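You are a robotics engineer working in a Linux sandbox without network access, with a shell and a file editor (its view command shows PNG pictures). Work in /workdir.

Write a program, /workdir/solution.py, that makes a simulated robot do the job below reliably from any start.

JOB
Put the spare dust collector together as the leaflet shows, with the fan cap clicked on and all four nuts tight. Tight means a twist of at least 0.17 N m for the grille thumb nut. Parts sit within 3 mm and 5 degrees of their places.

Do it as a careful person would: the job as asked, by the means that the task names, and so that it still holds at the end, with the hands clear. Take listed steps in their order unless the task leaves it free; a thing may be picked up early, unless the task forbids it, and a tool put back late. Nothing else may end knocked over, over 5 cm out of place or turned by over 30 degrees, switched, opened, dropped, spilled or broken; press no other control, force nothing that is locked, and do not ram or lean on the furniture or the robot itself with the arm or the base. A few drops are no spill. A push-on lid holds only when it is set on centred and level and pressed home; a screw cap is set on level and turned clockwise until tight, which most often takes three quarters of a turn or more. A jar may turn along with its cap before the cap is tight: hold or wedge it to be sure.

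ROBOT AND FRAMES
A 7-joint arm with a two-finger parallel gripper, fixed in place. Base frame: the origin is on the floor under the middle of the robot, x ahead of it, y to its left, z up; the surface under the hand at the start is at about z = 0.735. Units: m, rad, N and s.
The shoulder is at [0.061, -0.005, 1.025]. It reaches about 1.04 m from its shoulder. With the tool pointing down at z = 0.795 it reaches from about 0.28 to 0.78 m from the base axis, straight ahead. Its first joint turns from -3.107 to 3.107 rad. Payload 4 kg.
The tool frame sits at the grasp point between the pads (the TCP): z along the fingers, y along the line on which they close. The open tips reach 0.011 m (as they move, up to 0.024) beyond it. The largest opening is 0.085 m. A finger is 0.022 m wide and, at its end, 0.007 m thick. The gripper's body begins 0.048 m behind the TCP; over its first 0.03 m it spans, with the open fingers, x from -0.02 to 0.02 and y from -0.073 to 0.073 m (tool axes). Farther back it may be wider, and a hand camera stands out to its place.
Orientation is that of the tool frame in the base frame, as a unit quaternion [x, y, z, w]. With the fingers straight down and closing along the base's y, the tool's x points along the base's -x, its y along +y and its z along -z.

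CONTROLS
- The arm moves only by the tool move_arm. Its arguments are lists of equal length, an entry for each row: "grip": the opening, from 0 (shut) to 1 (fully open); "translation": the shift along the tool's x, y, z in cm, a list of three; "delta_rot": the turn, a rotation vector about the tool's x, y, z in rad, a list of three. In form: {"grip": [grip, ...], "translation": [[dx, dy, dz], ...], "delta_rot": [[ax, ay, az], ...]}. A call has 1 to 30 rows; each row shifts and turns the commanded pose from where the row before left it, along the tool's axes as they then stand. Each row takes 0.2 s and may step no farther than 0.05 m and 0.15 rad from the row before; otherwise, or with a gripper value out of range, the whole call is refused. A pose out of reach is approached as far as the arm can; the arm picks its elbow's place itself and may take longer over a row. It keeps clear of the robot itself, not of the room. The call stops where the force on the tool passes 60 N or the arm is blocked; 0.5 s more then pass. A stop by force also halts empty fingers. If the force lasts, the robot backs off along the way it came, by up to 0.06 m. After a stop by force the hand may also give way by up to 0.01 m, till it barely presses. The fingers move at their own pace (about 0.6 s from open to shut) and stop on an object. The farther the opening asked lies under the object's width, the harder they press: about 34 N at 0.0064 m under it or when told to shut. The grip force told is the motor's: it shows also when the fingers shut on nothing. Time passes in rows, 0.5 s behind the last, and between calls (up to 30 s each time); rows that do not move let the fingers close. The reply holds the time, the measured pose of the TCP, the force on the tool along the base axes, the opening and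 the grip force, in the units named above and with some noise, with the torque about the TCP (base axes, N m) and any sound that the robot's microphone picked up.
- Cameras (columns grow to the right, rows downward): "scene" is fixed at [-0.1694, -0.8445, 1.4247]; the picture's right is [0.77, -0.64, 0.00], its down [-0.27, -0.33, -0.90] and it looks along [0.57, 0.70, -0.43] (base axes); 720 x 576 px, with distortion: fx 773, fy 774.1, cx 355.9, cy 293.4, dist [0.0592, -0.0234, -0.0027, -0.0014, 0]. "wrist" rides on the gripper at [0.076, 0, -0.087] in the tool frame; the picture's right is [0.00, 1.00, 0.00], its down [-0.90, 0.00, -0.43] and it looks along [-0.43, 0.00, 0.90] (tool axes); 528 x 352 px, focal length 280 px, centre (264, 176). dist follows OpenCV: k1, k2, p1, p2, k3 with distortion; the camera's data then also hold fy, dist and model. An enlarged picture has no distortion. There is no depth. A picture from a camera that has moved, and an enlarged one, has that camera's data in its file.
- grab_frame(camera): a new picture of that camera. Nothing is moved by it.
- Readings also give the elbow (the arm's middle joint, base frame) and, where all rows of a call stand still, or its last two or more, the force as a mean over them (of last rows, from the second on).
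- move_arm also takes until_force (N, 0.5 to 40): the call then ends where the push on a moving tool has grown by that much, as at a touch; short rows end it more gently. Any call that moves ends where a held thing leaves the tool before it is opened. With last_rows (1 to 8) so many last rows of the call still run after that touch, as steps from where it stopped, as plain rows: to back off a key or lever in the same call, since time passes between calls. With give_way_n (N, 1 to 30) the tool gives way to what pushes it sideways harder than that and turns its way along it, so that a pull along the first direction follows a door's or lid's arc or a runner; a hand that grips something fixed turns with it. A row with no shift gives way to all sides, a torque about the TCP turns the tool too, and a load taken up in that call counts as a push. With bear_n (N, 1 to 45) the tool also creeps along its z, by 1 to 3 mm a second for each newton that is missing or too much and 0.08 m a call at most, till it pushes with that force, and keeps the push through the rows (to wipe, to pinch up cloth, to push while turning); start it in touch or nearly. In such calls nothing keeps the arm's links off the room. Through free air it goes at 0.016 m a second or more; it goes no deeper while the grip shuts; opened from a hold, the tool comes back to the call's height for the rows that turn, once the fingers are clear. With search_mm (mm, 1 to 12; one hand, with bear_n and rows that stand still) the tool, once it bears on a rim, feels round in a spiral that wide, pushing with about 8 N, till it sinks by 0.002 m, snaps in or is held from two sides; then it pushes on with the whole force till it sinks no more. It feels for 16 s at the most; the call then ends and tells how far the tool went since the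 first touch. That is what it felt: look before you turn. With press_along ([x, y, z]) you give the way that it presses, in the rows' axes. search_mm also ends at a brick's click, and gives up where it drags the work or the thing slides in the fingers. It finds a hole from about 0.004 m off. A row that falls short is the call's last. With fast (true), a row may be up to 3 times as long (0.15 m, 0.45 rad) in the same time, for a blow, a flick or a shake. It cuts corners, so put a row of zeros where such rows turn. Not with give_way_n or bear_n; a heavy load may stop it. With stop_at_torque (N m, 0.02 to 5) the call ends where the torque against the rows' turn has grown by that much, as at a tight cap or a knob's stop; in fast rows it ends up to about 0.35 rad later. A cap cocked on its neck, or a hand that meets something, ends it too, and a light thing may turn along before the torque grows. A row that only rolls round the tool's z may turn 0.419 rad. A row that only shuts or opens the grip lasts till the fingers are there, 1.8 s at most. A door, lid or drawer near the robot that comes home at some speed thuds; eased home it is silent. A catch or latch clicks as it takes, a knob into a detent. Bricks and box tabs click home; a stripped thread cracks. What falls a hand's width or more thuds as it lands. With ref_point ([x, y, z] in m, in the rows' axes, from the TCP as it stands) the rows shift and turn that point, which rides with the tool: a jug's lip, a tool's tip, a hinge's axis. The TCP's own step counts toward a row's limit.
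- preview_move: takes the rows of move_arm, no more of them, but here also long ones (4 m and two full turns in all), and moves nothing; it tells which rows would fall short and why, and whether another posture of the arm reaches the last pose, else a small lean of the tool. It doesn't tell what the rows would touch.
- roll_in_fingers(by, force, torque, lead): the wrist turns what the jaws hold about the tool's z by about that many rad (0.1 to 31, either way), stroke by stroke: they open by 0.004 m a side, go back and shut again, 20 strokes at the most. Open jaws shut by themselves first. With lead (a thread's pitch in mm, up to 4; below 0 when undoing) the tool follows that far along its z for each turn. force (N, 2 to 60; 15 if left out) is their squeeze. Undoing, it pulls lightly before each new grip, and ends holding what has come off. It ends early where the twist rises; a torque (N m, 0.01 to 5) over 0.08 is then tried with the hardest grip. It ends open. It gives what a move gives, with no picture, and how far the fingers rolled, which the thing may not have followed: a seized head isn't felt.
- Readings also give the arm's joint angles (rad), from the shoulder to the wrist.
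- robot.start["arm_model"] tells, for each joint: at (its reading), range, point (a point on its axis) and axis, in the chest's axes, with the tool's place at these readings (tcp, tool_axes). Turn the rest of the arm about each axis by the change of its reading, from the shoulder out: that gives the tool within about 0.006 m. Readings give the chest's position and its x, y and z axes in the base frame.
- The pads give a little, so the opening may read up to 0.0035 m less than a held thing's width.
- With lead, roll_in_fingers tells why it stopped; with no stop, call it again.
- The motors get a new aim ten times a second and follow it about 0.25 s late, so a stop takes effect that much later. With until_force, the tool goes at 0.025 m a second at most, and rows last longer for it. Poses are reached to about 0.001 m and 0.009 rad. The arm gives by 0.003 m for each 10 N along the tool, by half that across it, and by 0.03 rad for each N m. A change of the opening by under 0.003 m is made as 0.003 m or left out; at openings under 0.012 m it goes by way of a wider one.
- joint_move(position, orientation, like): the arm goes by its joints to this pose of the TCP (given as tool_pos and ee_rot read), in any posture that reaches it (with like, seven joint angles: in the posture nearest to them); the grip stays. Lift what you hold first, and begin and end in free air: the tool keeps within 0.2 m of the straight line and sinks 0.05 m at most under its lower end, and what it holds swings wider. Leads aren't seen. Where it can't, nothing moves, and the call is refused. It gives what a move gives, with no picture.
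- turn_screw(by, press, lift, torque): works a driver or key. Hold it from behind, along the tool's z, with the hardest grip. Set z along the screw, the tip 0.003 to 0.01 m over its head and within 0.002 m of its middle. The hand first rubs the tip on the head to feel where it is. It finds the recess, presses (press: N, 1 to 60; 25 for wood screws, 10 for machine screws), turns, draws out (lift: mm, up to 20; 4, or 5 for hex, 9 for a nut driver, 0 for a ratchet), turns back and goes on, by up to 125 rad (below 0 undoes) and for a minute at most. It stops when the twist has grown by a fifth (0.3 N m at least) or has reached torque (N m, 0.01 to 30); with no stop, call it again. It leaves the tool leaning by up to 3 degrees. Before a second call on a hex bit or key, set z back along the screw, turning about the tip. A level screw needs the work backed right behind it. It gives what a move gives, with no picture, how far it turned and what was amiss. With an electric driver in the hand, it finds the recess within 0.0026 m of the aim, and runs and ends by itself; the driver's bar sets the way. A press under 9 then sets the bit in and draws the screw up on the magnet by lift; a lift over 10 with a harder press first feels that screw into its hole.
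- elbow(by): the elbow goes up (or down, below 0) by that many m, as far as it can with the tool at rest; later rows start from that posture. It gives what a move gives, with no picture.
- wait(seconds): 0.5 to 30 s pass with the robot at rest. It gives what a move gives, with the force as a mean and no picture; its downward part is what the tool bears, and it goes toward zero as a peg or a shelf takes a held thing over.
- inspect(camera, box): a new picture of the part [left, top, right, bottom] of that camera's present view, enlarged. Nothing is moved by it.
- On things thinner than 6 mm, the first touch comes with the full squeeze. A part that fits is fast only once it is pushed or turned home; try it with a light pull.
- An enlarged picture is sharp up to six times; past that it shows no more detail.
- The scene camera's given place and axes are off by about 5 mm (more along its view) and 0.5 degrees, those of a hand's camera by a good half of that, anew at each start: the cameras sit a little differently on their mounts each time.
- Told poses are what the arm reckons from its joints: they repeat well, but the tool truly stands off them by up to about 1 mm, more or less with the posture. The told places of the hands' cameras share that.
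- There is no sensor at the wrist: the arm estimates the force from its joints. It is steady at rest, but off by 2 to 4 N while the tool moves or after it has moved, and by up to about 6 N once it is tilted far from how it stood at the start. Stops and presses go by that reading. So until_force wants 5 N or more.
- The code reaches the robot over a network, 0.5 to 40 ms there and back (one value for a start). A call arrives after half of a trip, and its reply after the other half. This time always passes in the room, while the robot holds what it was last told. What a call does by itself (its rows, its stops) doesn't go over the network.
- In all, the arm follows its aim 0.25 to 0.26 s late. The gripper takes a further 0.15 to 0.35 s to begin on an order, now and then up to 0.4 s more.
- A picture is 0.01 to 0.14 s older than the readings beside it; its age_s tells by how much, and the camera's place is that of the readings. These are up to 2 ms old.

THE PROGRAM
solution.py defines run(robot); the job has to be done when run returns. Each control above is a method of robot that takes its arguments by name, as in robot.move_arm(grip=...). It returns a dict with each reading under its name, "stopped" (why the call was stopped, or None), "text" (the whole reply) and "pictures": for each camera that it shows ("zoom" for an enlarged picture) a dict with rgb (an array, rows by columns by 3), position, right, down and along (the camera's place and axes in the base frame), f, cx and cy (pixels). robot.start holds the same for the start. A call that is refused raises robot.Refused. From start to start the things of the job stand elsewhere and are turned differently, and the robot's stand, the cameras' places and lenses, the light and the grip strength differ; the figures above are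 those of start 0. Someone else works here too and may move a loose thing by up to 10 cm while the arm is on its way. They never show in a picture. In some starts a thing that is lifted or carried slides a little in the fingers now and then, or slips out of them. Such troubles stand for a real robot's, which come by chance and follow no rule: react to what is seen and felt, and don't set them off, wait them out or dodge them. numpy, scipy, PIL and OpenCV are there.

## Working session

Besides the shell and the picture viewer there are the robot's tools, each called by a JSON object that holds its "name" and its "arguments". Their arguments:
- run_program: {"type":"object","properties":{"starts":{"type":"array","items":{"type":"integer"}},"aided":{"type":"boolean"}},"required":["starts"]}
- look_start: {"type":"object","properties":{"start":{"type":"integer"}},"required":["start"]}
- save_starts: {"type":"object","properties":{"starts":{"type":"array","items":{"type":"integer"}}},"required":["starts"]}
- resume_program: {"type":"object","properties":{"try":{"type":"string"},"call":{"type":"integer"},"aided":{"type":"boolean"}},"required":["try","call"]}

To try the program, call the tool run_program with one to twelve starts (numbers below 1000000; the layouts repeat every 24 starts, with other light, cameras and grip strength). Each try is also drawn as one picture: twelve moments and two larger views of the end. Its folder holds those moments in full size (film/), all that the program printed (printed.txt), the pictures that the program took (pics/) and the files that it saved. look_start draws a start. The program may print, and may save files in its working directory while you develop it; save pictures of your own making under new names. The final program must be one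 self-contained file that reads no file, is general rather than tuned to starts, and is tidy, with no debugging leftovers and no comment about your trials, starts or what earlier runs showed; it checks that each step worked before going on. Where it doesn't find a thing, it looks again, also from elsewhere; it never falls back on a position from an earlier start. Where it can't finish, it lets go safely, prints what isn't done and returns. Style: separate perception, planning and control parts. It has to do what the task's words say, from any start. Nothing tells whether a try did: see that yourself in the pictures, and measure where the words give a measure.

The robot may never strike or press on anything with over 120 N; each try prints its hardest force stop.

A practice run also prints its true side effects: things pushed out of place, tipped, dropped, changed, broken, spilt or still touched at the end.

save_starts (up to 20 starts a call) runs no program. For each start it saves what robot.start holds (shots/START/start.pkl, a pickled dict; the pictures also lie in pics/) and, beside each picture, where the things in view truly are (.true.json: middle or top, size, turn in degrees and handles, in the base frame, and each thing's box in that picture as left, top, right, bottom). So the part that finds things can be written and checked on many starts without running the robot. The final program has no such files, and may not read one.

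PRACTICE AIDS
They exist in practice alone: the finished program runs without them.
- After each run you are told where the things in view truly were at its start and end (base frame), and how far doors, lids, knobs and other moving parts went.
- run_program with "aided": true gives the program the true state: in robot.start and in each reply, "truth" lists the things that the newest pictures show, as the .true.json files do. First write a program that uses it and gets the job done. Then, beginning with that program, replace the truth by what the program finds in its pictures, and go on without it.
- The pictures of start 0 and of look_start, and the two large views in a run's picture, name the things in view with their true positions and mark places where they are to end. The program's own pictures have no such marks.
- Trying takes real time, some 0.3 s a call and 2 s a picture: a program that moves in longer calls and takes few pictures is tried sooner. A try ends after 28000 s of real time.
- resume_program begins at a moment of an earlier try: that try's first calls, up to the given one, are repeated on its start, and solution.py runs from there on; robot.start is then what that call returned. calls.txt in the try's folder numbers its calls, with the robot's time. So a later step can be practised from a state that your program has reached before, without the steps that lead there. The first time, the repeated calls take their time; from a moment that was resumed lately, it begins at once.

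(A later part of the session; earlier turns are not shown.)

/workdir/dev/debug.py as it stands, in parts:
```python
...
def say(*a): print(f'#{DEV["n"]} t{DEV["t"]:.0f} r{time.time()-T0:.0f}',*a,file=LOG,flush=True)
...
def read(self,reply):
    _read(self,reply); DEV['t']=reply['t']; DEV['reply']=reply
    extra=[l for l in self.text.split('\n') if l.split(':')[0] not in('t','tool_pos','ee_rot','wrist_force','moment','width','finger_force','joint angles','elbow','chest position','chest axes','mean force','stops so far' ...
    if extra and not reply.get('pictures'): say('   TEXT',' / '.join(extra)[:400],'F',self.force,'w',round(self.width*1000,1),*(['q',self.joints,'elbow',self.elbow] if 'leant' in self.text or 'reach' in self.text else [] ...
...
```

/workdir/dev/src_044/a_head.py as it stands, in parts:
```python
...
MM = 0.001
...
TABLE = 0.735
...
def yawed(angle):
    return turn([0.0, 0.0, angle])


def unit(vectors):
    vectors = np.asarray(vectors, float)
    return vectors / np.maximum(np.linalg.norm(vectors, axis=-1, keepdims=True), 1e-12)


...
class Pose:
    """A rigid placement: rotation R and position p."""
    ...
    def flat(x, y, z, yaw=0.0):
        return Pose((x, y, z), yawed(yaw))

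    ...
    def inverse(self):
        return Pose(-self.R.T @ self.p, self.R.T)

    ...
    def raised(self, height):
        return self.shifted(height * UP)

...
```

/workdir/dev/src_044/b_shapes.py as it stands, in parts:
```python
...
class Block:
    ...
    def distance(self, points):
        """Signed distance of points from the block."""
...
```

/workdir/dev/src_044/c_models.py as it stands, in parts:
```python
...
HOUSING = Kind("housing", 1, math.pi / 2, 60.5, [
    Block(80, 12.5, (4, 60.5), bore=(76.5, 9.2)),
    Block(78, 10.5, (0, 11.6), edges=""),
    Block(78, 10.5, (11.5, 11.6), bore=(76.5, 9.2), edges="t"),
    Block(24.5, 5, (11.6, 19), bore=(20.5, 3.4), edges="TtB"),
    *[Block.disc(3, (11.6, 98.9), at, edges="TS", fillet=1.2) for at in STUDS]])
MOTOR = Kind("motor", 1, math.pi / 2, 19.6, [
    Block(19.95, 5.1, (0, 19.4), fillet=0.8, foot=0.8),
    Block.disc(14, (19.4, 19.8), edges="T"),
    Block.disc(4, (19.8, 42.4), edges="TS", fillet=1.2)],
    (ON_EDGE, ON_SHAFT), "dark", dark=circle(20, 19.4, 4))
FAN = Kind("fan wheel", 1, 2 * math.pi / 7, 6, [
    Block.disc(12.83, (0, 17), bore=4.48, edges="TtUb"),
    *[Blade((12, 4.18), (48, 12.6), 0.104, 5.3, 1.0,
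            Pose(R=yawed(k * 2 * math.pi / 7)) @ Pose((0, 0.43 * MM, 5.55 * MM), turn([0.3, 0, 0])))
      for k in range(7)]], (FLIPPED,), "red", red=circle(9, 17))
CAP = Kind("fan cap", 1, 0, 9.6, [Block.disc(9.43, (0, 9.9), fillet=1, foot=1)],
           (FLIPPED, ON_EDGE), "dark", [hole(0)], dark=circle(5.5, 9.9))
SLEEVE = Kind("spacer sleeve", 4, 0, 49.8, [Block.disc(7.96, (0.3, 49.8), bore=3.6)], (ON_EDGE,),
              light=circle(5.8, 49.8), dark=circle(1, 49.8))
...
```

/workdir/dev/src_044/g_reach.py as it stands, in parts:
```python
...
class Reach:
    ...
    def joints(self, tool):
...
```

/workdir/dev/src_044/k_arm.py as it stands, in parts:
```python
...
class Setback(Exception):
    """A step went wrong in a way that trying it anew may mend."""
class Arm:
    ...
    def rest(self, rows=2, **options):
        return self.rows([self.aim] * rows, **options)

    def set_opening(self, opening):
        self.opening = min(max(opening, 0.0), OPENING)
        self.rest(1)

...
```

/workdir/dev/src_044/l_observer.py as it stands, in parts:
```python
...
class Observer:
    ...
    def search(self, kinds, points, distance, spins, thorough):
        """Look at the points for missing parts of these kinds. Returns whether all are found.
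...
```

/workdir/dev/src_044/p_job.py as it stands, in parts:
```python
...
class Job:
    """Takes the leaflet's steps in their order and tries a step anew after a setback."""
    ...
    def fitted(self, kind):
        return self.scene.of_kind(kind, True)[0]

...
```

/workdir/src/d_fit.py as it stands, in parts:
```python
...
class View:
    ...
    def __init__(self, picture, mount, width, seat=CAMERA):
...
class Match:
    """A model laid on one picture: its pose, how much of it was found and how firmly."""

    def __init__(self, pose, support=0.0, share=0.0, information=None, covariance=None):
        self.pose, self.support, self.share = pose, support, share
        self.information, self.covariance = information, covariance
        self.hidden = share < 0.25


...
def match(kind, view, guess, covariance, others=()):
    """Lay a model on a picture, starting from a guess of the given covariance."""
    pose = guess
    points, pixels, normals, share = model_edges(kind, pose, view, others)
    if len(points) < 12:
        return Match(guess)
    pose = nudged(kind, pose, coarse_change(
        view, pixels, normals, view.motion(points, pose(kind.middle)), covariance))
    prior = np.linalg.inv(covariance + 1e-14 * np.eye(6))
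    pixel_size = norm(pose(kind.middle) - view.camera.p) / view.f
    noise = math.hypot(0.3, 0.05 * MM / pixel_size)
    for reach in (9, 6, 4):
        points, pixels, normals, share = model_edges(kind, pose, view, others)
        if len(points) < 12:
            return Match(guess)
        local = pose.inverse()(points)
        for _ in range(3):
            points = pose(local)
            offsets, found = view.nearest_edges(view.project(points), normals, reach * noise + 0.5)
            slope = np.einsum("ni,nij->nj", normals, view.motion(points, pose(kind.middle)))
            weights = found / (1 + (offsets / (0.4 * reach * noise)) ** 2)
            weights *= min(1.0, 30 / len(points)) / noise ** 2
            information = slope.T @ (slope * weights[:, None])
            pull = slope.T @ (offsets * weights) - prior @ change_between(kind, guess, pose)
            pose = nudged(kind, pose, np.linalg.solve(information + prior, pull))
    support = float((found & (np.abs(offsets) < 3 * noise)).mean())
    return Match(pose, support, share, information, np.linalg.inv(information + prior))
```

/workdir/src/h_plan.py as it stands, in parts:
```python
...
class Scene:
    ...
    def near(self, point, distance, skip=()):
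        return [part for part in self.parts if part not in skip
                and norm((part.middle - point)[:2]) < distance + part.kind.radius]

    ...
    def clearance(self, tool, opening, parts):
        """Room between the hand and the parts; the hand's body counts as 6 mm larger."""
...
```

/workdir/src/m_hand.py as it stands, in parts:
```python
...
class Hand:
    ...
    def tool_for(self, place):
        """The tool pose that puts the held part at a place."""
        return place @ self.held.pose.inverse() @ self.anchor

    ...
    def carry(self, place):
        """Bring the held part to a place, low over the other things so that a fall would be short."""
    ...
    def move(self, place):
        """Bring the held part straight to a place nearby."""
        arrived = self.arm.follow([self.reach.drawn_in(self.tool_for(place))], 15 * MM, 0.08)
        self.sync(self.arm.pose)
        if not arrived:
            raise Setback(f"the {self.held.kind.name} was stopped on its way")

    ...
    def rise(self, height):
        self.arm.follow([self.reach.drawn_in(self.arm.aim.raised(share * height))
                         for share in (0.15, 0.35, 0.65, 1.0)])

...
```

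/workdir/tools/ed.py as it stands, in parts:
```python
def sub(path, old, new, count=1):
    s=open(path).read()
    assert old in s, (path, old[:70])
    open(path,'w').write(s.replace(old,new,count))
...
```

```bash
cd /workdir && cat src/h_plan.py
```

```text
TRAVEL_HEIGHT = TABLE + 130 * MM
HOVER_HEIGHT = TABLE + 65 * MM
BODY_SKIN = np.vstack([block.skin(12 * MM) for block in HAND_BODY])


class Scene:
    """What is known of the parts, the table and the leaflet's stand; `takes` lists the tool poses tried."""

    def __init__(self):
        self.parts, self.takes = [], []
        self.stand = None
        self.ground = Ground()

    def add(self, part):
        """Take note of a loose part, which cannot lie lower than the table."""
        part.pose = part.pose.raised(max(0.0, TABLE - part.pose(part.kind.skin)[:, 2].min()))
        self.parts.append(part)

    def forget_survey(self):
        """Keep only the parts that are fitted or were examined from close by."""
        self.parts = [part for part in self.parts if part.fitted or not isinstance(part, Sighting)]
        self.ground.forget()

    def of_kind(self, kind, fitted):
        return [part for part in self.parts if part.kind is kind and part.fitted == fitted]

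    def missing(self, extra=()):
        known = [part.kind for part in (*self.parts, *extra)]
        return [kind for kind in KINDS if known.count(kind) < kind.count]

    def pick_out(self, seen):
        """The best of the sightings that fill gaps in the scene and leave room for each other."""
        chosen = []
        for one in sorted(seen, key=lambda one: (KINDS.index(one.kind), -one.merit)):
            drawn = self.stand is not None and self.stand.hides(one.middle[None], one.eye, 0.0)[0]
            if (one.kind in self.missing(chosen) and not drawn
                    and not any(one.clashes(part) for part in self.parts + chosen)):
                chosen.append(one)
        return chosen

    def stand_distance(self, points):
        return math.inf if self.stand is None else self.stand.distance(points).min()

    def near(self, point, distance, skip=()):
        return [part for part in self.parts if part not in skip
                and norm((part.middle - point)[:2]) < distance + part.kind.radius]

    def near_hand(self, tool, skip=()):
        back = -0.08 * tool.R[:, 2]
        return self.near(tool.p + back, 0.15 + norm(back[:2]), skip)

    def clearance(self, tool, opening, parts):
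        """Room between the hand and the parts; the hand's body counts as 6 mm larger."""
        fingers, local = finger_blocks(opening), tool.inverse()
        tips = tool(np.vstack([block.skin(6 * MM) for block in fingers[:4]]))
        body = tool(BODY_SKIN)
        room = min(body[:, 2].min() - TABLE - 12 * MM, self.stand_distance(tips) - 3 * MM,
                   self.stand_distance(body) - 6 * MM)
        for part in parts:
            skin = (local @ part.pose)(part.kind.skin)
            room = min(room, *(block.distance(skin).min() for block in fingers),
                       *(block.distance(skin).min() - 6 * MM for block in HAND_BODY))
            if norm((part.middle - tool.p)[:2]) < part.kind.radius + 50 * MM:
                room = min(room, part.kind.distance(part.pose.inverse()(tips)).min())
        return room


class Grip:
    """A place where a kind of part can be pinched as it lies (sizes in mm, directions in degrees).

    `floor` is the lowest height for the fingertips, `across` lists the closing directions
    and `skews` the angles by which the pads may meet the faces when the part is far off.
    With `touch` the open fingertips may come to rest on the part that far before their place.
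    """

    def __init__(self, width, floor, across=range(0, 180, 15), at=(0, 0), squeeze=2.3, cost=0.0,
                 skews=(), tilt=UPRIGHT, touch=0.0):
        self.width, self.floor, self.squeeze = width * MM, floor * MM, squeeze * MM
        self.across, self.skews = np.radians(across), np.radians(skews)
        self.at, self.cost, self.tilt, self.touch = np.array(at) * MM, cost, tilt, touch * MM


# The first grip of each kind leaves the fingers room at the part's seat.
GRIPS = {
    MOTOR: [Grip(39.9, 9.5, (0, 90)), Grip(8, 29, squeeze=8, cost=0.6),
            Grip(39.9, 11, (0,), (0, 11), skews=(8, 15), tilt=ON_EDGE),
            Grip(39.9, 13, (0,), (0, 8), skews=(8, 15), tilt=ON_SHAFT),
            Grip(19.4, 28, (90,), (0, 11.5), 4, 0.6, (8, 15), ON_EDGE),
            *[Grip(8, 12, (0,), (0, y), 8, 0.8, tilt=ON_EDGE) for y in (-12, -17, -22)]],
    FAN: [Grip(25.8, 9.5), Grip(25.8, 13.2, tilt=FLIPPED, touch=1.5)],
    CAP: [Grip(18.9, 2.2, range(0, 180, 10)), Grip(18.9, 2.2, tilt=FLIPPED),
          Grip(18.9, 4, (0,), tilt=ON_EDGE)],
    SLEEVE: [Grip(15.9, 36), Grip(15.9, 2.5, (0,), (0, -14), tilt=ON_EDGE),
             *[Grip(49.8, 2.5, (90,), (x, 0), cost=0.6, tilt=ON_EDGE) for x in (-8, -4, 0, 4, 8)]],
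    FRAME: [Grip(4.1, 11, (0,), squeeze=8),
            *[Grip(4.1, 11, (0,), (0, y), 8, 0.5, (4, 8)) for y in (-20, 20)],
            *[Grip(3.1, 7, (0,), (x, y), 8, 1.2, (4, 8)) for x in (-78.4, 78.4) for y in (-35, 0, 35)],
            *[Grip(3.1, 7, (90,), (x, y), 8, 1.2, (4, 8)) for x in (-35, 0, 35) for y in (-78.4, 78.4)]],
    FILTER: [Grip(39.9, 6.5, (0,)), Grip(39.9, 2.5, (0,), cost=0.1, skews=(5, 10, 15)),
             Grip(16.7, 24, (0,), skews=(8, 15), tilt=ON_SIDE), Grip(39.9, 76, (0,), tilt=ON_EDGE),
             *[Grip(39.9, 4, (0,), (0, y), skews=(8, 15), tilt=FLIPPED) for y in (-28, 0, 28)]],
    GRILLE: [Grip(13.7, 4.5, squeeze=8)],
    NUT: [Grip(24.2, 3.5, range(15, 180, 30), squeeze=2.7), Grip(24.6, 6, (0,), squeeze=3, tilt=ON_EDGE)],
    REST: [Grip(30, 5, (90,)), Grip(30, 2.5, (90,), squeeze=4, cost=0.1, skews=(5, 10, 15, 20)),
           Grip(24, 12, (90,), skews=(10, 20), tilt=ON_EDGE), Grip(30, 62, (90,), tilt=ON_SIDE),
           *[Grip(30, 5, (90,), (x, 0), skews=(10, 20), tilt=FLIPPED) for x in (-22, 0, 22)]],
    HOUSING: [Grip(3.5, 42, (0,), (x, 0), 8) for x in (-78.2, 78.2)]
    + [Grip(3.5, 42, (90,), (0, y), 8) for y in (-78.2, 78.2)]}
PITCHES = np.radians([0, 2, 4, 6, 9, 12, 15, 18, 21, 25, 29, 33, 37, 41, 45, 50, 55, 60])


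def footprints(tool, opening):
    """Points all over the two fingertips."""
    return tool(np.array([(x * MM, side * (opening / 2 + y * MM), tip_reach(opening))
                          for side in (-1, 1) for x in range(-12, 13, 2) for y in range(0, 10, 2)]))


class Grasp:
    """A tool pose in a part's frame that pinches it at a grip.

    `square` is that pose once the pads have squared the part up, and `pinch` a point between them.
    With `aside` the part lies that far off the middle of the pads' width.
    """

    def __init__(self, kind, grip, direction, pitch, skew=0.0, aside=0.0):
        self.grip, self.pitch, self.skew = grip, pitch, skew
        self.opening = grip.width + 13 * MM + 30 * MM * math.tan(abs(skew))
        upright = yawed(direction - math.pi / 2) @ TOOL_DOWN
        rotation = upright @ turn([0, pitch, 0])
        tip = tip_reach(grip.width)
        back = -math.copysign(PAD_HALF_WIDTH, pitch)
        offset = aside + back * max(0, 1 - abs(pitch) / math.radians(45))
        corner = np.r_[grip.at, grip.floor] + upright[:, 0] * offset
        tool = square = Pose(corner - rotation @ (back, 0, tip), rotation)
        if skew:
            tool = square.turned(skew * rotation[:, 0], square((0, 0, tip - 8 * MM)))
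            tool = tool.raised(grip.floor - min(footprints(tool, width)[:, 2].min()
                                                for width in (grip.width, self.opening)))
        local = kind.lying(grip.tilt).inverse()
        self.tool, self.square = local @ tool, local @ square
        self.pinch = local(np.r_[grip.at, grip.floor + 4 * MM])
        self.cost = grip.cost + (1.5 if pitch > 0 else 3.0) * abs(pitch) + 8 * abs(skew) + 40 * abs(aside)


def hovering(tool, opening):
    """The tool pose raised until its fingertips clear the loose parts."""
    lowest = tool(np.array([(x, 0, tip_reach(opening)) for x in (-PAD_HALF_WIDTH, PAD_HALF_WIDTH)]))
    return tool.raised(max(HOVER_HEIGHT - lowest[:, 2].min(), 25 * MM))


class Transfer:
    """A grasp of a part and the place to which it is to bring it."""

    def __init__(self, grasp, place, cost):
        self.grasp, self.place, self.cost = grasp, place, cost


def grasps(kind, rough):
    """All grasps of an upright part; rough ones use any grip and lean far."""
    pitches = PITCHES if rough else PITCHES[PITCHES < math.radians(26)]
    return [Grasp(kind, grip, direction, pitch, skew, aside)
            for grip in GRIPS[kind][:None if rough else 1] if grip.tilt == UPRIGHT
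            for direction in np.r_[grip.across, grip.across + math.pi]
            for pitch in np.r_[pitches, -pitches[1:]]
            for skew in ([0.0, *grip.skews, *-grip.skews] if rough else [0.0])
            for aside in ([0.0, -5.5 * MM, 5.5 * MM] if kind in (CAP, NUT) and pitch == 0 else [0.0])]


def level_moves(kind, rough=False):
    """Ways to move an upright part: a cost, a grasp and the part's pose over its new place."""
    return [(grasp.cost, grasp, Pose()) for grasp in grasps(kind, rough)]


def let_go_at(kind, grasp, lean):
    """The pose of a held part over the table when the tool leans so far to bring it toward upright.

    A part that is held by its top and underside keeps the edge level on which it is to stand.
    """
    along = grasp.square.R[:, 2] if abs(grasp.square.R[2, 1]) < 0.9 else -kind.lying(grasp.grip.tilt).R[2]
    axis = unit(np.cross(along, -UP) + 1e-6 * grasp.square.R[:, 1])
    pose = Pose(R=turn_between(turn(lean * axis) @ along, -UP))
    tips = footprints(pose @ grasp.square, grasp.grip.width + 8 * MM)
    lowest = min(pose(kind.skin)[:, 2].min(), tips[:, 2].min() - 2 * MM)
    return pose.shifted(-np.r_[pose(kind.middle)[:2], lowest])


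def slid_out(tool):
    """The tool pose, moved level until a finger that is under the part has come out from there."""
    across = tool.R[:, 1]
    if abs(across[2]) < 0.4:
        return tool
    return tool.shifted(-22 * MM * np.sign(across[2]) * unit(across * (1, 1, 0))).raised(2 * MM)


def dropping_cost(kind, pose):
    """How doubtful it is that a part let go in a pose drops upright, or else stays on its side."""
    tipping = math.atan2((kind.skin[:, :2] @ -unit(pose.R[2, :2])).max(), kind.height / 2)
    fall = pose(kind.skin)[:, 2].min()
    if pose.tilt < tipping + 0.02:
        return 3 * max(0.0, pose.tilt - 0.6 * tipping) + 0.5 * pose.tilt + 80 * fall
    return 3 + 3 * abs(pose.tilt - math.pi / 2) + 160 * fall


def righting_moves(part):
    """Ways to take a fallen part and let it go so that it drops upright, or else lies handier."""
    kind, moves = part.kind, []
    grips = [grip for grip in GRIPS[kind] if (part.pose @ kind.lying(grip.tilt).inverse()).tilt < 1.35]
    for grip, pitch in itertools.product(grips, np.radians([0, 15, 30, 40, 48, 55, 62, -15, -28, -38])):
        for direction, skew in itertools.product(np.r_[grip.across, grip.across + math.pi],
                                                 [0.0, *grip.skews, *-grip.skews]):
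            grasp = Grasp(kind, grip, direction, pitch, skew)
            off = math.acos(np.clip(-grasp.square.R[2, 2], -1, 1))
            on_side = float(np.clip(off - math.pi / 2, 0.0, 1.36))
            for lean in {min(off, limit) for limit in (0, 0.6, 0.72, 0.85, 1, 1.12, 1.25, 1.36, on_side)}:
                pose = let_go_at(kind, grasp, lean)
                if not (lean and kind is SLEEVE and pose.tilt > 0.1):
                    cost = dropping_cost(kind, pose) + 0.5 * (pitch ** 2 + lean ** 2) + 8 * abs(skew)
                    moves.append((grip.cost + cost, grasp, pose))
    return moves


def doubt(scene, part, tool):
    """A cost for a tool pose that was tried before, or from which other things hide the part."""
    points, eye = part.pose(part.kind.core), tool(CAMERA.p)
    hidden = np.zeros(len(points), bool)
    for other in scene.near_hand(tool, [part]):
        local = other.pose.inverse()
        hidden |= other.kind.hides(local(points), local(eye), 0.0)
    offsets = [tool.inverse() @ earlier for earlier in scene.takes]
    tries = sum(norm(offset.p) < 15 * MM and norm(turn_of(offset.R)) < 0.6 for offset in offsets)
    return 0.6 * hidden.mean() + 0.2 * tries ** 2


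def taking_cost(scene, part, grasp):
    """How near the hand comes to other things, and to rims, as it takes a part."""
    tool = part.pose @ grasp.tool
    others = scene.near_hand(tool, [part])
    room = scene.clearance(tool, grasp.opening, others)
    if room < 2 * MM or scene.clearance(tool, grasp.opening, [part]) < 0.5 * MM - grasp.grip.touch:
        return math.inf
    room = min(room, scene.clearance(tool.raised(30 * MM), grasp.opening, others))
    if footprints(tool, grasp.grip.width)[:, 2].min() < TABLE + MM:
        return math.inf
    tips = footprints(tool, grasp.opening)
    weight = 2.0 if tips[:, 2].min() < TABLE + 12 * MM else 0.1
    hazard = scene.ground.hazard(np.vstack([tips, footprints(tool, grasp.grip.width + 2 * MM)]), weight)
    return math.inf if room < 2 * MM else max(0.0, 1 - room / (12 * MM)) + hazard


def leaving_cost(reach, tool, place):
    """The arm's strain at a place; a part that stays fallen is best laid where the hand can lean along it."""
    across = yawed(reach.bearing(tool.p))[:, 1]
    return reach.strain(tool) + 0.4 * abs(tool.R[:, 1] @ across) * (place.tilt > 1.0)


def plan_transfer(scene, reach, part, moves, places, rise):
    """The best move that brings a part to one of the places, coming down by `rise` at the end."""
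    best, taking = Transfer(None, None, math.inf), {}
    for cost, grasp, attitude in sorted(moves, key=lambda move: move[0]):
        if cost + 0.05 >= best.cost:
            break
        tool = part.pose @ grasp.tool
        if (taking.get(grasp) == math.inf or not reach.allows(tool)
                or not reach.allows(hovering(tool, grasp.opening))):
            continue
        ends = [(place @ attitude @ grasp.square, place @ attitude) for place in places]
        ends = [(leaving_cost(reach, end, place), end, place) for end, place in ends
                if reach.allows(end) and reach.allows(end.raised(rise))]
        if ends and grasp not in taking:
            taking[grasp] = reach.strain(tool) + taking_cost(scene, part, grasp) + doubt(scene, part, tool)
        for leaving, end, place in sorted(ends, key=lambda end: end[0])[:8]:
            total = cost + taking[grasp] + leaving
            if total >= best.cost:
                break
            if all(scene.clearance(pose, grasp.grip.width + 6 * MM, scene.near_hand(pose, [part])) > 0.8 * MM
                   for pose in {end, slid_out(end)}):
                best = Transfer(grasp, place, total)
    return None if best.grasp is None else best


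def free_spots(scene, reach, part):
    """A few smooth, empty places on the table, within easy reach, for a part."""
    margin, handy = (25 * MM, 0.54) if part.fallen else (8 * MM, 0.48)
    size = part.kind.radius + margin
    disc = np.array([(x, y, 0) for x in np.arange(-size, size, 3 * MM) for y in np.arange(-size, size, 3 * MM)
                     if math.hypot(x, y) < size])
    spots, chosen = [], []
    for bearing, radius in itertools.product(np.arange(-1.2, 1.25, 0.05), np.arange(0.32, 0.63, 0.02)):
        spot = reach.point(bearing, radius, TABLE)
        room = min(norm((other.middle - spot)[:2]) - other.kind.radius - size
                   for other in scene.parts if other is not part)
        if room > 15 * MM and scene.ground.spans(spot):
            rough = scene.ground.roughness(spot + disc)
            if rough < 0.02:
                spots.append((30 * rough + 0.3 * norm(spot - part.middle) + 2 * abs(radius - handy)
                              - 3 * min(room, 0.1), spot))
    for _, spot in sorted(spots, key=lambda spot: spot[0]):
        if len(chosen) < 3 and all(norm(spot - other) > 50 * MM for other in chosen):
            chosen.append(spot)
    return chosen


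def screwing_pose(reach, stud, spin, rise=0.0):
    """The upright tool pose that holds a nut down on the grille at a stud."""
    return reach.upright(np.r_[stud[:2], TABLE + 91 * MM + tip_reach(24 * MM) + rise], spin)


def studs_in_reach(reach, housing):
    return all(reach.allows(screwing_pose(reach, housing((x * MM, y * MM, 0)), 0.0, 20 * MM))
               for x, y in STUDS)


def nearer_places(scene, reach, housing):
    """Places to which the housing can be slid so that all its nuts can be turned, best first."""
    outline = np.pad(Block.outline(np.full(2, 84 * MM), 16 * MM, 4 * MM)[0], ((0, 0), (0, 1)))
    others = scene.near(housing.middle, 0.2, [housing])
    inward, places = reach.bearing(housing.middle) + math.pi, []
    for angle, twist in itertools.product(np.arange(-0.8, 0.9, 0.2), (0.0, -0.12, 0.12, -0.24, 0.24)):
        for way in np.arange(5, 130, 3) * MM:
            place = housing.pose.shifted(way * yawed(inward + angle)[:, 0]).turned(twist * UP)
            if studs_in_reach(reach, place.shifted(-3 * MM * yawed(inward)[:, 0])):
                swept = np.vstack([housing.pose.toward(place, share)(outline) for share in (0.3, 0.65, 1)])
                blocked = sum((other.kind.distance(other.pose.inverse()(swept + 10 * MM * UP)) < 0).any()
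                              for other in others)
                cost = way + 0.03 * abs(twist) + blocked + 0.2 * scene.ground.roughness(swept)
                places.append((cost, place))
                break
    return [place for _, place in sorted(places, key=lambda place: place[0])]


def viewpoint(scene, reach, point, distance, spins, look):
    """A tool pose whose camera sees a point along `look`, leaning as far as it has to."""
    ray = CAMERA.R @ unit([0.0, -0.23, 1.0])
    options = itertools.product(np.arange(-0.48, 1.3, 0.06), range(len(spins)))
    for lean, rank in sorted(options, key=lambda option: abs(option[0]) + 0.1 * option[1]):
        upright = reach.upright(point, spins[rank]).R
        rotation = turn_between(upright @ ray, turn(reach.outward_lean(point, lean)) @ look) @ upright
        tool = Pose(point - rotation @ (distance * ray + CAMERA.p), rotation)
        if reach.allows(tool) and scene.clearance(tool, OPENING, scene.near(tool.p, 0.1)) > 15 * MM:
            return tool
    return None


def survey_points(scene, reach, radii, span, spacing):
    """Points on arcs round the base, to and fro on both sides of the housing."""
    middle = reach.bearing(scene.parts[0].middle) if scene.parts else 0.0
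    return [reach.point(middle + side * (-1) ** k, radius, TABLE) for k, radius in enumerate(radii)
            for side in np.linspace(-span, span, 1 + round(2 * span * radius / spacing))]


def route(scene, reach, start, end, height, load=None):
    """Poses that rise to the height, swing round the base clear of the stand and come down again.

    A part that is carried as the `load` is kept level, and is lifted over tall things.
    """
    level = load is not None

    def chart(tool):
        lean, spin = reach.lean_and_spin(tool)
        bearing = reach.bearing(tool.p)
        lean = yawed(-bearing - level * spin) @ lean
        return np.array([bearing, reach.radius(tool.p), tool.p[2], spin, lean[0], lean[1]])

    def pose(stage):
        bearing, radius, z, spin, *lean = stage
        point = reach.point(bearing, radius, z)
        lean = yawed(bearing + level * spin) @ np.r_[lean, 0.0]
        return reach.drawn_in(Pose(point, reach.orientation(point, lean, spin)))

    def between(a, b):
        change = b - a
        way = norm([change[0] * max(a[1], b[1]), change[1], change[2]])
        swing = abs(change[0] + change[3]) + norm(change[4:]) + abs(change[0]) * norm(a[4:])
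        count = math.ceil(max(way / ((25 if level else 40) * MM), swing / 0.14) - 1e-6)
        return [a + change * (k + 1) / count for k in range(count)]

    def lack(points):
        """How much too low the points pass over tall things."""
        over = [points[np.hypot(*(points - part.middle)[:, :2].T) < part.kind.radius + 25 * MM, 2]
                for part in scene.parts if part is not load
                and part.pose(part.kind.skin)[:, 2].max() > HOVER_HEIGHT - 7 * MM]
        return TRAVEL_HEIGHT - np.concatenate([[TRAVEL_HEIGHT], *over]).min()

    outline = np.vstack([BODY_SKIN[::3], footprints(Pose(), OPENING)[::6]])
    if level:
        outline = np.vstack([outline, (start.inverse() @ load.pose)(load.kind.skin[::3])])
    first, last = (chart(tool.raised(max(0.0, height - tool.p[2]))) for tool in (start, end))
    room = min(15 * MM, *(scene.stand_distance(pose(corner)(outline)) - MM for corner in (first, last)))
    for radius in (math.inf, 0.7, 0.6, 0.5):
        inner = [np.r_[corner[0], min(corner[1], radius), corner[2:]] for corner in (first, last)]
        swing = np.array([first, *between(first, inner[0]), *between(*inner), *between(inner[1], last)])
        if all(scene.stand_distance(pose(stage)(outline)) > room for stage in swing):
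            break
    if level:
        index = np.arange(len(swing))
        lacks = np.array([lack(pose(stage)(outline)) for stage in swing])
        swing[:, 2] += (lacks - 25 * MM * np.maximum(np.abs(index[:, None] - index) - 1, 0)).max(1)
    stages = [*between(chart(start), swing[0]), *swing[1:], *between(swing[-1], chart(end))]
    return [pose(stage) for stage in stages[:-1]] + [end]
```

```bash
cd /workdir && cat dev/debug.py; cat dev/dropsmall.py; ls runs | tail -40; df -h /workdir | tail -1
```

```text
# ---- dev only ----
import pickle, time, functools
np.set_printoptions(suppress=True, linewidth=200, precision=2)
TK={'dust collector housing':HOUSING,'fan motor':MOTOR,'fan wheel':FAN,'fan cap':CAP,'wrist rest':REST,'pleated filter':FILTER,'grille thumb nut':NUT,'spacer sleeve':SLEEVE,'filter frame':FRAME,'slotted grille':GRILLE}
def tpose(t): return Pose.flat(t['centre'][0],t['centre'][1],t['foot_top_z'][0] if t['tilt']<1 else t['centre'][2]-0.009,np.radians(t['yaw']))
DEV={'n':0,'pic':0,'truth':None,'t':0}
def fmt(p): return f'[{p.p[0]*1000:.1f} {p.p[1]*1000:.1f} {(p.p[2]-TABLE)*1000:.1f} y{math.degrees(p.yaw):.1f} t{math.degrees(p.tilt):.1f}]'
LOG=open('log.txt','w'); T0=time.time()
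def say(*a): print(f'#{DEV["n"]} t{DEV["t"]:.0f} r{time.time()-T0:.0f}',*a,file=LOG,flush=True)
_read=Arm.read
def read(self,reply):
    _read(self,reply); DEV['t']=reply['t']; DEV['reply']=reply
    extra=[l for l in self.text.split('\n') if l.split(':')[0] not in('t','tool_pos','ee_rot','wrist_force','moment','width','finger_force','joint angles','elbow','chest position','chest axes','mean force','stops so far',"joints allow a turn about the tool's z of")]
    if extra and not reply.get('pictures'): say('   TEXT',' / '.join(extra)[:400],'F',self.force,'w',round(self.width*1000,1),*(['q',self.joints,'elbow',self.elbow] if 'leant' in self.text or 'reach' in self.text else []))
Arm.read=read
_picture=Arm.picture
def picture(self,*a,**k):
    v=_picture(self,*a,**k); DEV['pic']+=1; v.n=DEV['n']
    pickle.dump(dict(pic={k:x for k,x in DEV['last']['pictures']['zoom'].items() if k!='rgb'},mount=(self.mount.p,self.mount.R),seat=(self.seat.p,self.seat.R),width=self.width,truth=DEV['last'].get('truth')),open(f'v{v.n:03d}.pkl','wb'))
    return v
Arm.picture=picture
_omatch=Observer.match
def omatch(self,part,view,search):
    f=_omatch(self,part,view,search)
    c=change_between(part.kind,part.pose,f.pose)
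    say(f'  match v{view.n} {part.kind.name}: sup {f.support:.2f} share {f.share:.2f} d',c[:3]*1000,np.degrees(c[3:]),'surprise %.1f'%(part.surprise(f,view) if f.covariance is not None else -1),fmt(f.pose))
    im=np.ascontiguousarray(view.image[...,::-1].astype(np.uint8))
    others=[(o.kind,o.pose) for o in self.scene.near(part.middle,0.13,[part])]
    P,px,n,sh=model_edges(part.kind,f.pose,view,others)
    if len(P):
        off,g=view.nearest_edges(px,n,3.0)
        for p,gg,o in zip(px,g,off): cv2.circle(im,tuple(np.round(p*8).astype(int)),7,(0,200,0) if gg and abs(o)<1.8 else (0,0,255),-1,cv2.LINE_AA,3)
    cv2.putText(im,f'{view.n} {part.kind.name} {f.support:.2f}',(4,14),0,0.5,(255,0,255),1,cv2.LINE_AA)
    cv2.imwrite(f'm{view.n:03d}_{part.kind.name.split()[-1]}.jpg',im)
    pickle.dump(dict(kind=part.kind.name,guess=(part.pose.p,part.pose.R),search=search,found=(f.pose.p,f.pose.R),others=[(k.name,p.p,p.R) for k,p in others]),open(f'm{view.n:03d}_{part.kind.name.split()[-1]}.pkl','wb'))
    return f
Observer.match=omatch
def traced(cls,name,show=None):
    fn=getattr(cls,name)
    @functools.wraps(fn)
    def w(self,*a,**k):
        try: r=fn(self,*a,**k)
        except Setback as e:
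            say(f'{name} SETBACK',e); raise
        say(name,show(self,r,*a,**k) if show else '')
        return r
    setattr(cls,name,w)
traced(Hand,'take',lambda s,r,part,g:f'{part.kind.name} from tilt {math.degrees(part.pose.tilt):.0f} pitch {math.degrees(g.pitch):.0f} skew {math.degrees(g.skew):.0f} at {g.grip.at*1000} cost {g.cost:.2f} w {s.arm.width*1000:.1f} ff {DEV["reply"]["finger_force"]} in-hand offset {(g.square@s.anchor.inverse()@part.pose).p*1000} {np.degrees(turn_of((g.square@s.anchor.inverse()@part.pose).R))} q {s.arm.joints}')
def truth_near(kind,p):
    c=[t for t in DEV['truth'] or [] if TK.get(t['name']) is kind]
    if not c: return ''
    t=min(c,key=lambda t:norm(np.array(t['centre'])-p)); return f"TRUE {np.array(t['centre'])*1000-(0,0,735)} foot {t['foot_top_z'][0]*1000-735:.0f} yaw {t['yaw']} tilt {t['tilt']}"
traced(Job,'install',lambda s,r,seat:f'DONE {seat.kind.name} {fmt(seat.part.pose)} '+truth_near(seat.kind,seat.part.middle))
traced(Job,'screw',lambda s,r,seat:f'DONE {fmt(s.fitted(HOUSING).pose)} '+truth_near(NUT,seat.part.middle)+' '+truth_near(HOUSING,seat.part.middle))
traced(Hand,'let_go',lambda s,r,*a:f'lean {math.degrees(math.acos(np.clip(-s.arm.pose.R[2,2],-1,1))):.0f}')
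traced(Job,'fetch',lambda s,r,parts:f'{r}')
traced(Job,'find_housing',lambda s,r:f'{fmt(s.fitted(HOUSING).pose)} mount {s.arm.mount.p*1000} stand {s.scene.stand and (s.scene.stand.place.p,s.scene.stand.half,np.degrees(s.scene.stand.place.tilt))}')
traced(Job,'find_parts',lambda s,r:(pickle.dump(dict(parts=[(p.kind.name,p.pose.p,p.pose.R) for p in s.scene.parts],ground=s.scene.ground.map,stand=s.scene.stand and (s.scene.stand.place.p,s.scene.stand.place.R,s.scene.stand.half)),open('scene.pkl','wb')),' '.join(f'{p.kind.name[-4:]}{fmt(p.pose)}' for p in s.scene.parts))[1])
traced(Job,'bring_housing_near',lambda s,r:fmt(s.fitted(HOUSING).pose))
traced(Observer,'seek_assembly'); traced(Observer,'examine',lambda s,r,p:f'{r[0]:.2f} {p.kind.name} mid {r[1].middle*1000-(0,0,735)} y{math.degrees(r[1].pose.yaw):.0f} t{math.degrees(r[1].pose.tilt):.0f} '+truth_near(p.kind,p.middle)); traced(Hand,'put_back'); traced(Arm,'unwind',lambda s,r:f'{s.joints}')
traced(Hand,'press',lambda s,r,p:f'{s.arm.snapped}'); traced(Job,'click'); traced(Hand,'feel_for',lambda s,r,p:f'left {r*1000:.1f}'); traced(Hand,'tighten',lambda s,r,p,t:f'{r} {t:.2f}'); traced(Hand,'run_down',lambda s,r,*a:f'q {s.arm.joints}')
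traced(Hand,'roll',lambda s,r,a,*b:f'{a:.1f} F {s.arm.force} Mz {DEV["reply"]["moment"][2]:.2f} sw {s.reach.swivel(s.arm.pose,s.arm.elbow)[0]:.2f} w {s.arm.width*1000:.1f} ff {DEV["reply"]["finger_force"]}')
traced(Observer,'trace',lambda s,r,kind,p,g:f'{r} {len(g)} {kind.name} near {p*1000} '+('' if r else truth_near(kind,p)))
_suspects=suspects
def suspects(kind,views,others):
    pickle.dump(dict(kind=kind.name,views=[v.n for v in views],others=[(k.name,p.p,p.R) for k,p in others],truth=DEV['truth']),open(f'loc{views[0].n:03d}.pkl','wb'))
    return _suspects(kind,views,others)
_likeliest=likeliest
def likeliest(kind,pose,views,others):
    pickle.dump(dict(kind=kind.name,pose=(pose.p,pose.R),views=[v.n for v in views],others=[(k.name,p.p,p.R) for k,p in others],truth=DEV['truth']),open(f'lik{views[0].n:03d}.pkl','wb'))
    return _likeliest(kind,pose,views,others)
_order=Arm.order
def order(self,name,**k):
    q=self.joints; p=self.pose; t=DEV['t']; sw=self.reach.swivel(self.pose,self.elbow); _order(self,name,**k)
    if name=='elbow': say('elbow',k,'swivel %.2f -> %.2f'%(sw[0],self.reach.swivel(self.pose,self.elbow)[0]),q[:3],self.joints[:3],'moved %.1f'%(norm(self.pose.p-p.p)*1000),'dt %.1f'%(DEV['t']-t))
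Arm.order=order
_do=Job.do
def do(self):
    try: _do(self)
    except Failure as e: say('FAILURE',e); raise
    except Exception:
        import traceback; say('CRASH',traceback.format_exc()); print('CRASH'); raise
Job.do=do
traced(Hand,'lower',lambda s,r,place,*a,**k:f'left {r*1000:.1f} F {s.arm.force} lateral {(s.held.pose.p-place.p)[:2]*1000}')

class Spy:
    def __init__(self,robot):
        self._r=robot; self.start=dict(robot.start); self.Refused=robot.Refused
        if 'wrist' not in self.start.get('pictures',{}): self.start['pictures']={'wrist':dict(rgb=np.zeros((352,528,3)),f=279.5,cx=264.,cy=176.)}
    def __getattr__(self,name):
        fn=getattr(self._r,name)
        def w(**k):
            DEV['n']+=1; r=fn(**k); DEV['last']=r
            if r.get('pictures') and 'truth' in r: DEV['truth']=r['truth']
            return r
        return w
_init=Arm.__init__
Arm.__init__=lambda self,robot,scene:_init(self,Spy(robot),scene)
# ---- dev harness: let small parts fall over the housing, then let the job recover ----
_measure=Job.measure_seat
DROPPED=set()
def measure_seat(self,seat):
    part=self.hand.held
    if part is not None and part.kind not in DROPPED:
        DROPPED.add(part.kind)
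        rng=np.random.default_rng(int(abs(self.arm.joints.sum())*1e6))
        way={MOTOR:rng.uniform(10,85),FAN:rng.uniform(10,100),SLEEVE:rng.uniform(20,60)}[part.kind]*MM
        to=self.hand.origin.p-part.middle if part.kind is not SLEEVE else part.middle-self.fitted(HOUSING).middle
        off=unit(to*(1,1,0))*way
        self.hand.move(part.pose.shifted(off))
        say('DROP',part.kind.name,self.fitted(HOUSING).pose.inverse()(part.middle)*1000)
        self.arm.set_opening(self.arm.width+12*MM); self.arm.rest(4)
        raise Setback('dropped on purpose')
    return _measure(self,seat)
Job.measure_seat=measure_seat
_leaflet=leaflet
def leaflet(): return [s for s in _leaflet() if s.kind in (MOTOR,FAN,SLEEVE)][:3]
042_start404
042_start405
042_start406
042_start407
043_start408
043_start409
043_start410
043_start411
043_start412
043_start413
043_start414
043_start415
043_start416
043_start417
043_start418
043_start426
044_start419
044_start420
044_start421
044_start422
044_start423
044_start424
044_start425
044_start427
044_start428
044_start429
044_start430
044_start431
045_start432
045_start434
045_start436
045_start438
045_start441
045_start442
045_start444
045_start446
045_start448
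045_start450
045_start452
045_start455
/dev/vda        252G  4.9G   77G   7% /
```

```bash
cd /workdir && cat dev/drops.py; cat tools/log.sh; cat tools/ed.py; cat tools/t_near.py
```

```text
DROPS={MOTOR:4,FAN:3}
#!/bin/bash
# usage: log.sh run from to
sed -n "${2:-1},${3:-9999}p" /workdir/runs/$1/log.txt | sed 's/the force on the tool changed by as much as was asked; the commanded pose now lies on the row.s line, as far along as the tool got/FORCE/; s/ r[0-9]* / /; s/  */ /g; s/\[ /[/g; s/ \]/]/g' | cut -c1-${4:-190}
def sub(path, old, new, count=1):
    s=open(path).read()
    assert old in s, (path, old[:70])
    open(path,'w').write(s.replace(old,new,count))
def between(path, start, end, new):
    s=open(path).read(); a=s.index(start); b=s.index(end,a) if end else len(s)
    open(path,'w').write(s[:a]+new+s[b:])
src=open('/workdir/tools/t_rim.py').read(); exec(src[:src.index("if __name__")])
files={}
for f in sorted(glob.glob('runs/04[234]*/scene.pkl')):
    if open(f.replace('scene.pkl','log.txt')).read().count('find_parts')==1: files[int(f.split('start')[1].split('/')[0])%24]=f
rng=np.random.default_rng(int(sys.argv[1]))
for lay in [int(a) for a in sys.argv[2:]]:
    if lay not in files: print(lay,'no scene',sorted(files)); continue
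    sc=load_scene(files[lay]); st=pickle.load(open(f'shots/{lay}/start.pkl','rb')); reach=Reach(st)
    sc.ground.find_rims(); sc.ground.known=[np.array(st['tool_pos']),*(p.middle for p in sc.parts)]
    seen=set(); H=sc.of_kind(HOUSING,True)[0]
    for seat in leaflet():
        kind=seat.kind; part=sc.of_kind(kind,False)[0]; place=sc.of_kind(seat.base,True)[0].pose@seat.at
        if kind not in seen and len(kind.tilts)>1:
            seen.add(kind); home=part.pose; out=[]
            for tilt in kind.tilts[:1]+tuple(t for t in kind.tilts[1:] if kind is SLEEVE):
              for gap in (1,8):
                way=yawed(rng.uniform(-0.5,0.5))@unit((home.p-H.pose.p)*(1,1,0)); yaw=rng.uniform(0,6.3)
                for d in np.arange(0.2,0.08,-0.001):
                    part.pose=Pose.flat(*(H.pose.p+d*way)[:2],TABLE,yaw)@kind.lying(tilt)
                    if HOUSING.distance(H.pose.inverse()(part.pose(kind.skin))).min()<gap*MM: break
                if any(o.kind.distance(o.pose.inverse()(part.pose(kind.skin))).min()<3*MM for o in sc.near(part.middle,0.06,[part]) if not o.fitted): continue
                t0=time.time(); T=None; how='direct'
                if not part.fallen: T=plan_transfer(sc,reach,part,level_moves(kind),kind.alike(place.raised(seat.short),12),seat.rise-seat.short)
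                if T is None:
                    how='fetch'; T=plan_transfer(sc,reach,part,righting_moves(part) if part.fallen else level_moves(kind,True),[Pose.flat(*spot,k*math.pi/6) for spot in free_spots(sc,reach,part) for k in range(12)],0.06)
                out.append(f't{kind.tilts.index(tilt)}g{gap}:'+(f'{how} p{math.degrees(T.grasp.pitch):.0f} h{doubt(sc,part,part.pose@T.grasp.tool):.1f}' if T else 'NONE')+f' {time.time()-t0:.0f}s;')
            print(lay,kind.name,' '.join(out),flush=True)
        part.pose,part.fitted=place,True
```

```bash
cd /workdir && python3 - <<'E'
import re,glob,collections
# share at the last match before 'take' line and in held checks
S=collections.defaultdict(list); H=collections.defaultdict(list)
for f in glob.glob('runs/04[34]*/log.txt'):
    L=[l for l in open(f) if 'TEXT' not in l and 'elbow' not in l]
    for i,l in enumerate(L):
        m=re.search(r' take (.+?) from tilt',l)
        if m:
            k=m.group(1)
            for j,D in ((i-2,'appr'),(i-1,'take'),(i+1,'held'),(i+2,'held2')):
                mm=re.search(r'match v\d+ (.+?): sup ([\d.]+) share ([\d.]+)',L[j])
                if mm and mm.group(1)==k: S[(k,D)].append((float(mm.group(3)),float(mm.group(2))))
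for k in sorted(S):
    a=S[k]; print(k,len(a),'share %.2f..%.2f'%(min(x[0] for x in a),max(x[0] for x in a)),'sup min %.2f'%min(x[1] for x in a))
E
```

```text
('fan cap', 'appr') 24 share 1.00..1.00 sup min 0.84
('fan cap', 'held') 24 share 0.52..0.55 sup min 0.98
('fan cap', 'held2') 24 share 0.52..0.55 sup min 0.96
('fan cap', 'take') 24 share 1.00..1.00 sup min 0.74
('fan wheel', 'appr') 24 share 0.88..1.00 sup min 0.90
('fan wheel', 'held') 24 share 0.64..0.75 sup min 0.89
('fan wheel', 'held2') 24 share 0.64..0.75 sup min 0.79
('fan wheel', 'take') 24 share 0.76..0.83 sup min 0.90
('filter', 'appr') 53 share 0.75..1.00 sup min 0.91
('filter', 'held') 54 share 0.77..0.95 sup min 0.85
('filter', 'held2') 51 share 0.77..0.95 sup min 0.84
('filter', 'take') 54 share 1.00..1.00 sup min 0.88
('filter frame', 'appr') 42 share 0.40..0.89 sup min 0.87
('filter frame', 'held') 42 share 0.50..0.72 sup min 0.30
('filter frame', 'held2') 40 share 0.50..0.72 sup min 0.61
('filter frame', 'take') 42 share 0.51..0.73 sup min 0.84
('grille', 'appr') 27 share 0.70..0.90 sup min 0.92
('grille', 'held') 27 share 0.59..0.73 sup min 0.89
('grille', 'held2') 26 share 0.59..0.74 sup min 0.89
('grille', 'take') 27 share 0.56..0.76 sup min 0.94
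('housing', 'appr') 5 share 0.65..0.66 sup min 0.83
('housing', 'take') 5 share 0.48..0.51 sup min 0.75
('motor', 'appr') 24 share 1.00..1.00 sup min 0.89
('motor', 'held') 24 share 0.83..0.84 sup min 0.84
('motor', 'held2') 24 share 0.83..0.84 sup min 0.91
('motor', 'take') 24 share 1.00..1.00 sup min 0.82
('spacer sleeve', 'appr') 96 share 1.00..1.00 sup min 0.65
('spacer sleeve', 'held') 96 share 0.60..0.70 sup min 0.70
('spacer sleeve', 'held2') 96 share 0.60..0.71 sup min 0.64
('spacer sleeve', 'take') 96 share 0.94..1.00 sup min 0.76
('thumb nut', 'appr') 96 share 1.00..1.00 sup min 0.74
('thumb nut', 'held') 96 share 0.55..0.69 sup min 0.94
('thumb nut', 'held2') 96 share 0.62..0.70 sup min 0.87
('thumb nut', 'take') 96 share 0.08..1.00 sup min 0.85
('wrist rest', 'appr') 47 share 0.83..1.00 sup min 0.91
('wrist rest', 'held') 48 share 0.55..0.89 sup min 0.27
('wrist rest', 'held2') 46 share 0.61..0.89 sup min 0.66
('wrist rest', 'take') 48 share 0.98..1.00 sup min 0.78
```

```bash
cd /workdir && python3 - <<'E'
exec(open('tools/ed.py').read())
sub('src/d_fit.py','''    def __init__(self, pose, support=0.0, share=0.0, information=None, covariance=None):
        self.pose, self.support, self.share = pose, support, share
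        self.information, self.covariance = information, covariance
''','''    def __init__(self, pose, support=0.0, share=0.0, covariance=None):
        self.pose, self.support, self.share, self.covariance = pose, support, share, covariance
''')
sub('src/d_fit.py','Match(pose, support, share, information, np.linalg.inv(information + prior))','Match(pose, support, share, np.linalg.inv(information + prior))')
E
grep -n "Match(\|\.information" src/[a-y]_*.py dev/debug.py
cat > dev/beside.py <<'E'
# ---- dev harness: lay small parts close beside the housing, then let the job recover ----
_measure=Job.measure_seat
DROPPED={}
def measure_seat(self,seat):
    part=self.hand.held
    if part is not None and DROPPED.get(part.kind,0)<{CAP:2,SLEEVE:1,FAN:1,MOTOR:1}[part.kind]:
        DROPPED[part.kind]=DROPPED.get(part.kind,0)+1
        rng=np.random.default_rng(int(abs(self.arm.joints.sum())*1e6))
        H=self.fitted(HOUSING); kind=part.kind; gap=rng.uniform(3,14)*MM
        for _ in range(30):
            way=yawed(rng.uniform(-1.2,1.2))@unit(-H.pose.p*(1,1,0))
            for d in np.arange(0.25,0.08,-0.001):
                pose=Pose.flat(*(H.pose.p+d*way)[:2],TABLE+6*MM,part.pose.yaw)
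                if HOUSING.distance(H.pose.inverse()(pose(kind.skin))).min()<gap: break
            if all(o.kind.distance(o.pose.inverse()(pose(kind.skin))).min()>15*MM for o in self.scene.near(pose.p,0.08,[part]) if not o.fitted): break
        others=self.scene.near(pose.p,0.2,[part])
        while self.scene.clearance(self.hand.tool_for(pose),self.arm.width+12*MM,others)<3*MM: pose=pose.raised(4*MM)
        self.hand.carry(pose.raised(max(0,TABLE+0.11-pose.p[2])))
        self.hand.move(pose)
        say('DROP',kind.name,'gap %.0f'%(gap*1000),H.pose.inverse()(part.middle)*1000)
        self.arm.set_opening(self.arm.width+9*MM); self.arm.rest(4)
        self.hand.rise(0.11)
        raise Setback('dropped on purpose')
    return _measure(self,seat)
Job.measure_seat=measure_seat
_leaflet=leaflet
def leaflet(): return _leaflet()[:4]
E
tools/build.sh dev/debug.py dev/beside.py
```

```text
src/d_fit.py:191:        return Match(guess)
src/d_fit.py:200:            return Match(guess)
src/d_fit.py:212:    return Match(pose, support, share, np.linalg.inv(information + prior))
src/f_find.py:226:    pairs = cv2.BFMatcher().knnMatch(features[0][1], features[1][1], k=2)
2533 solution.py
```

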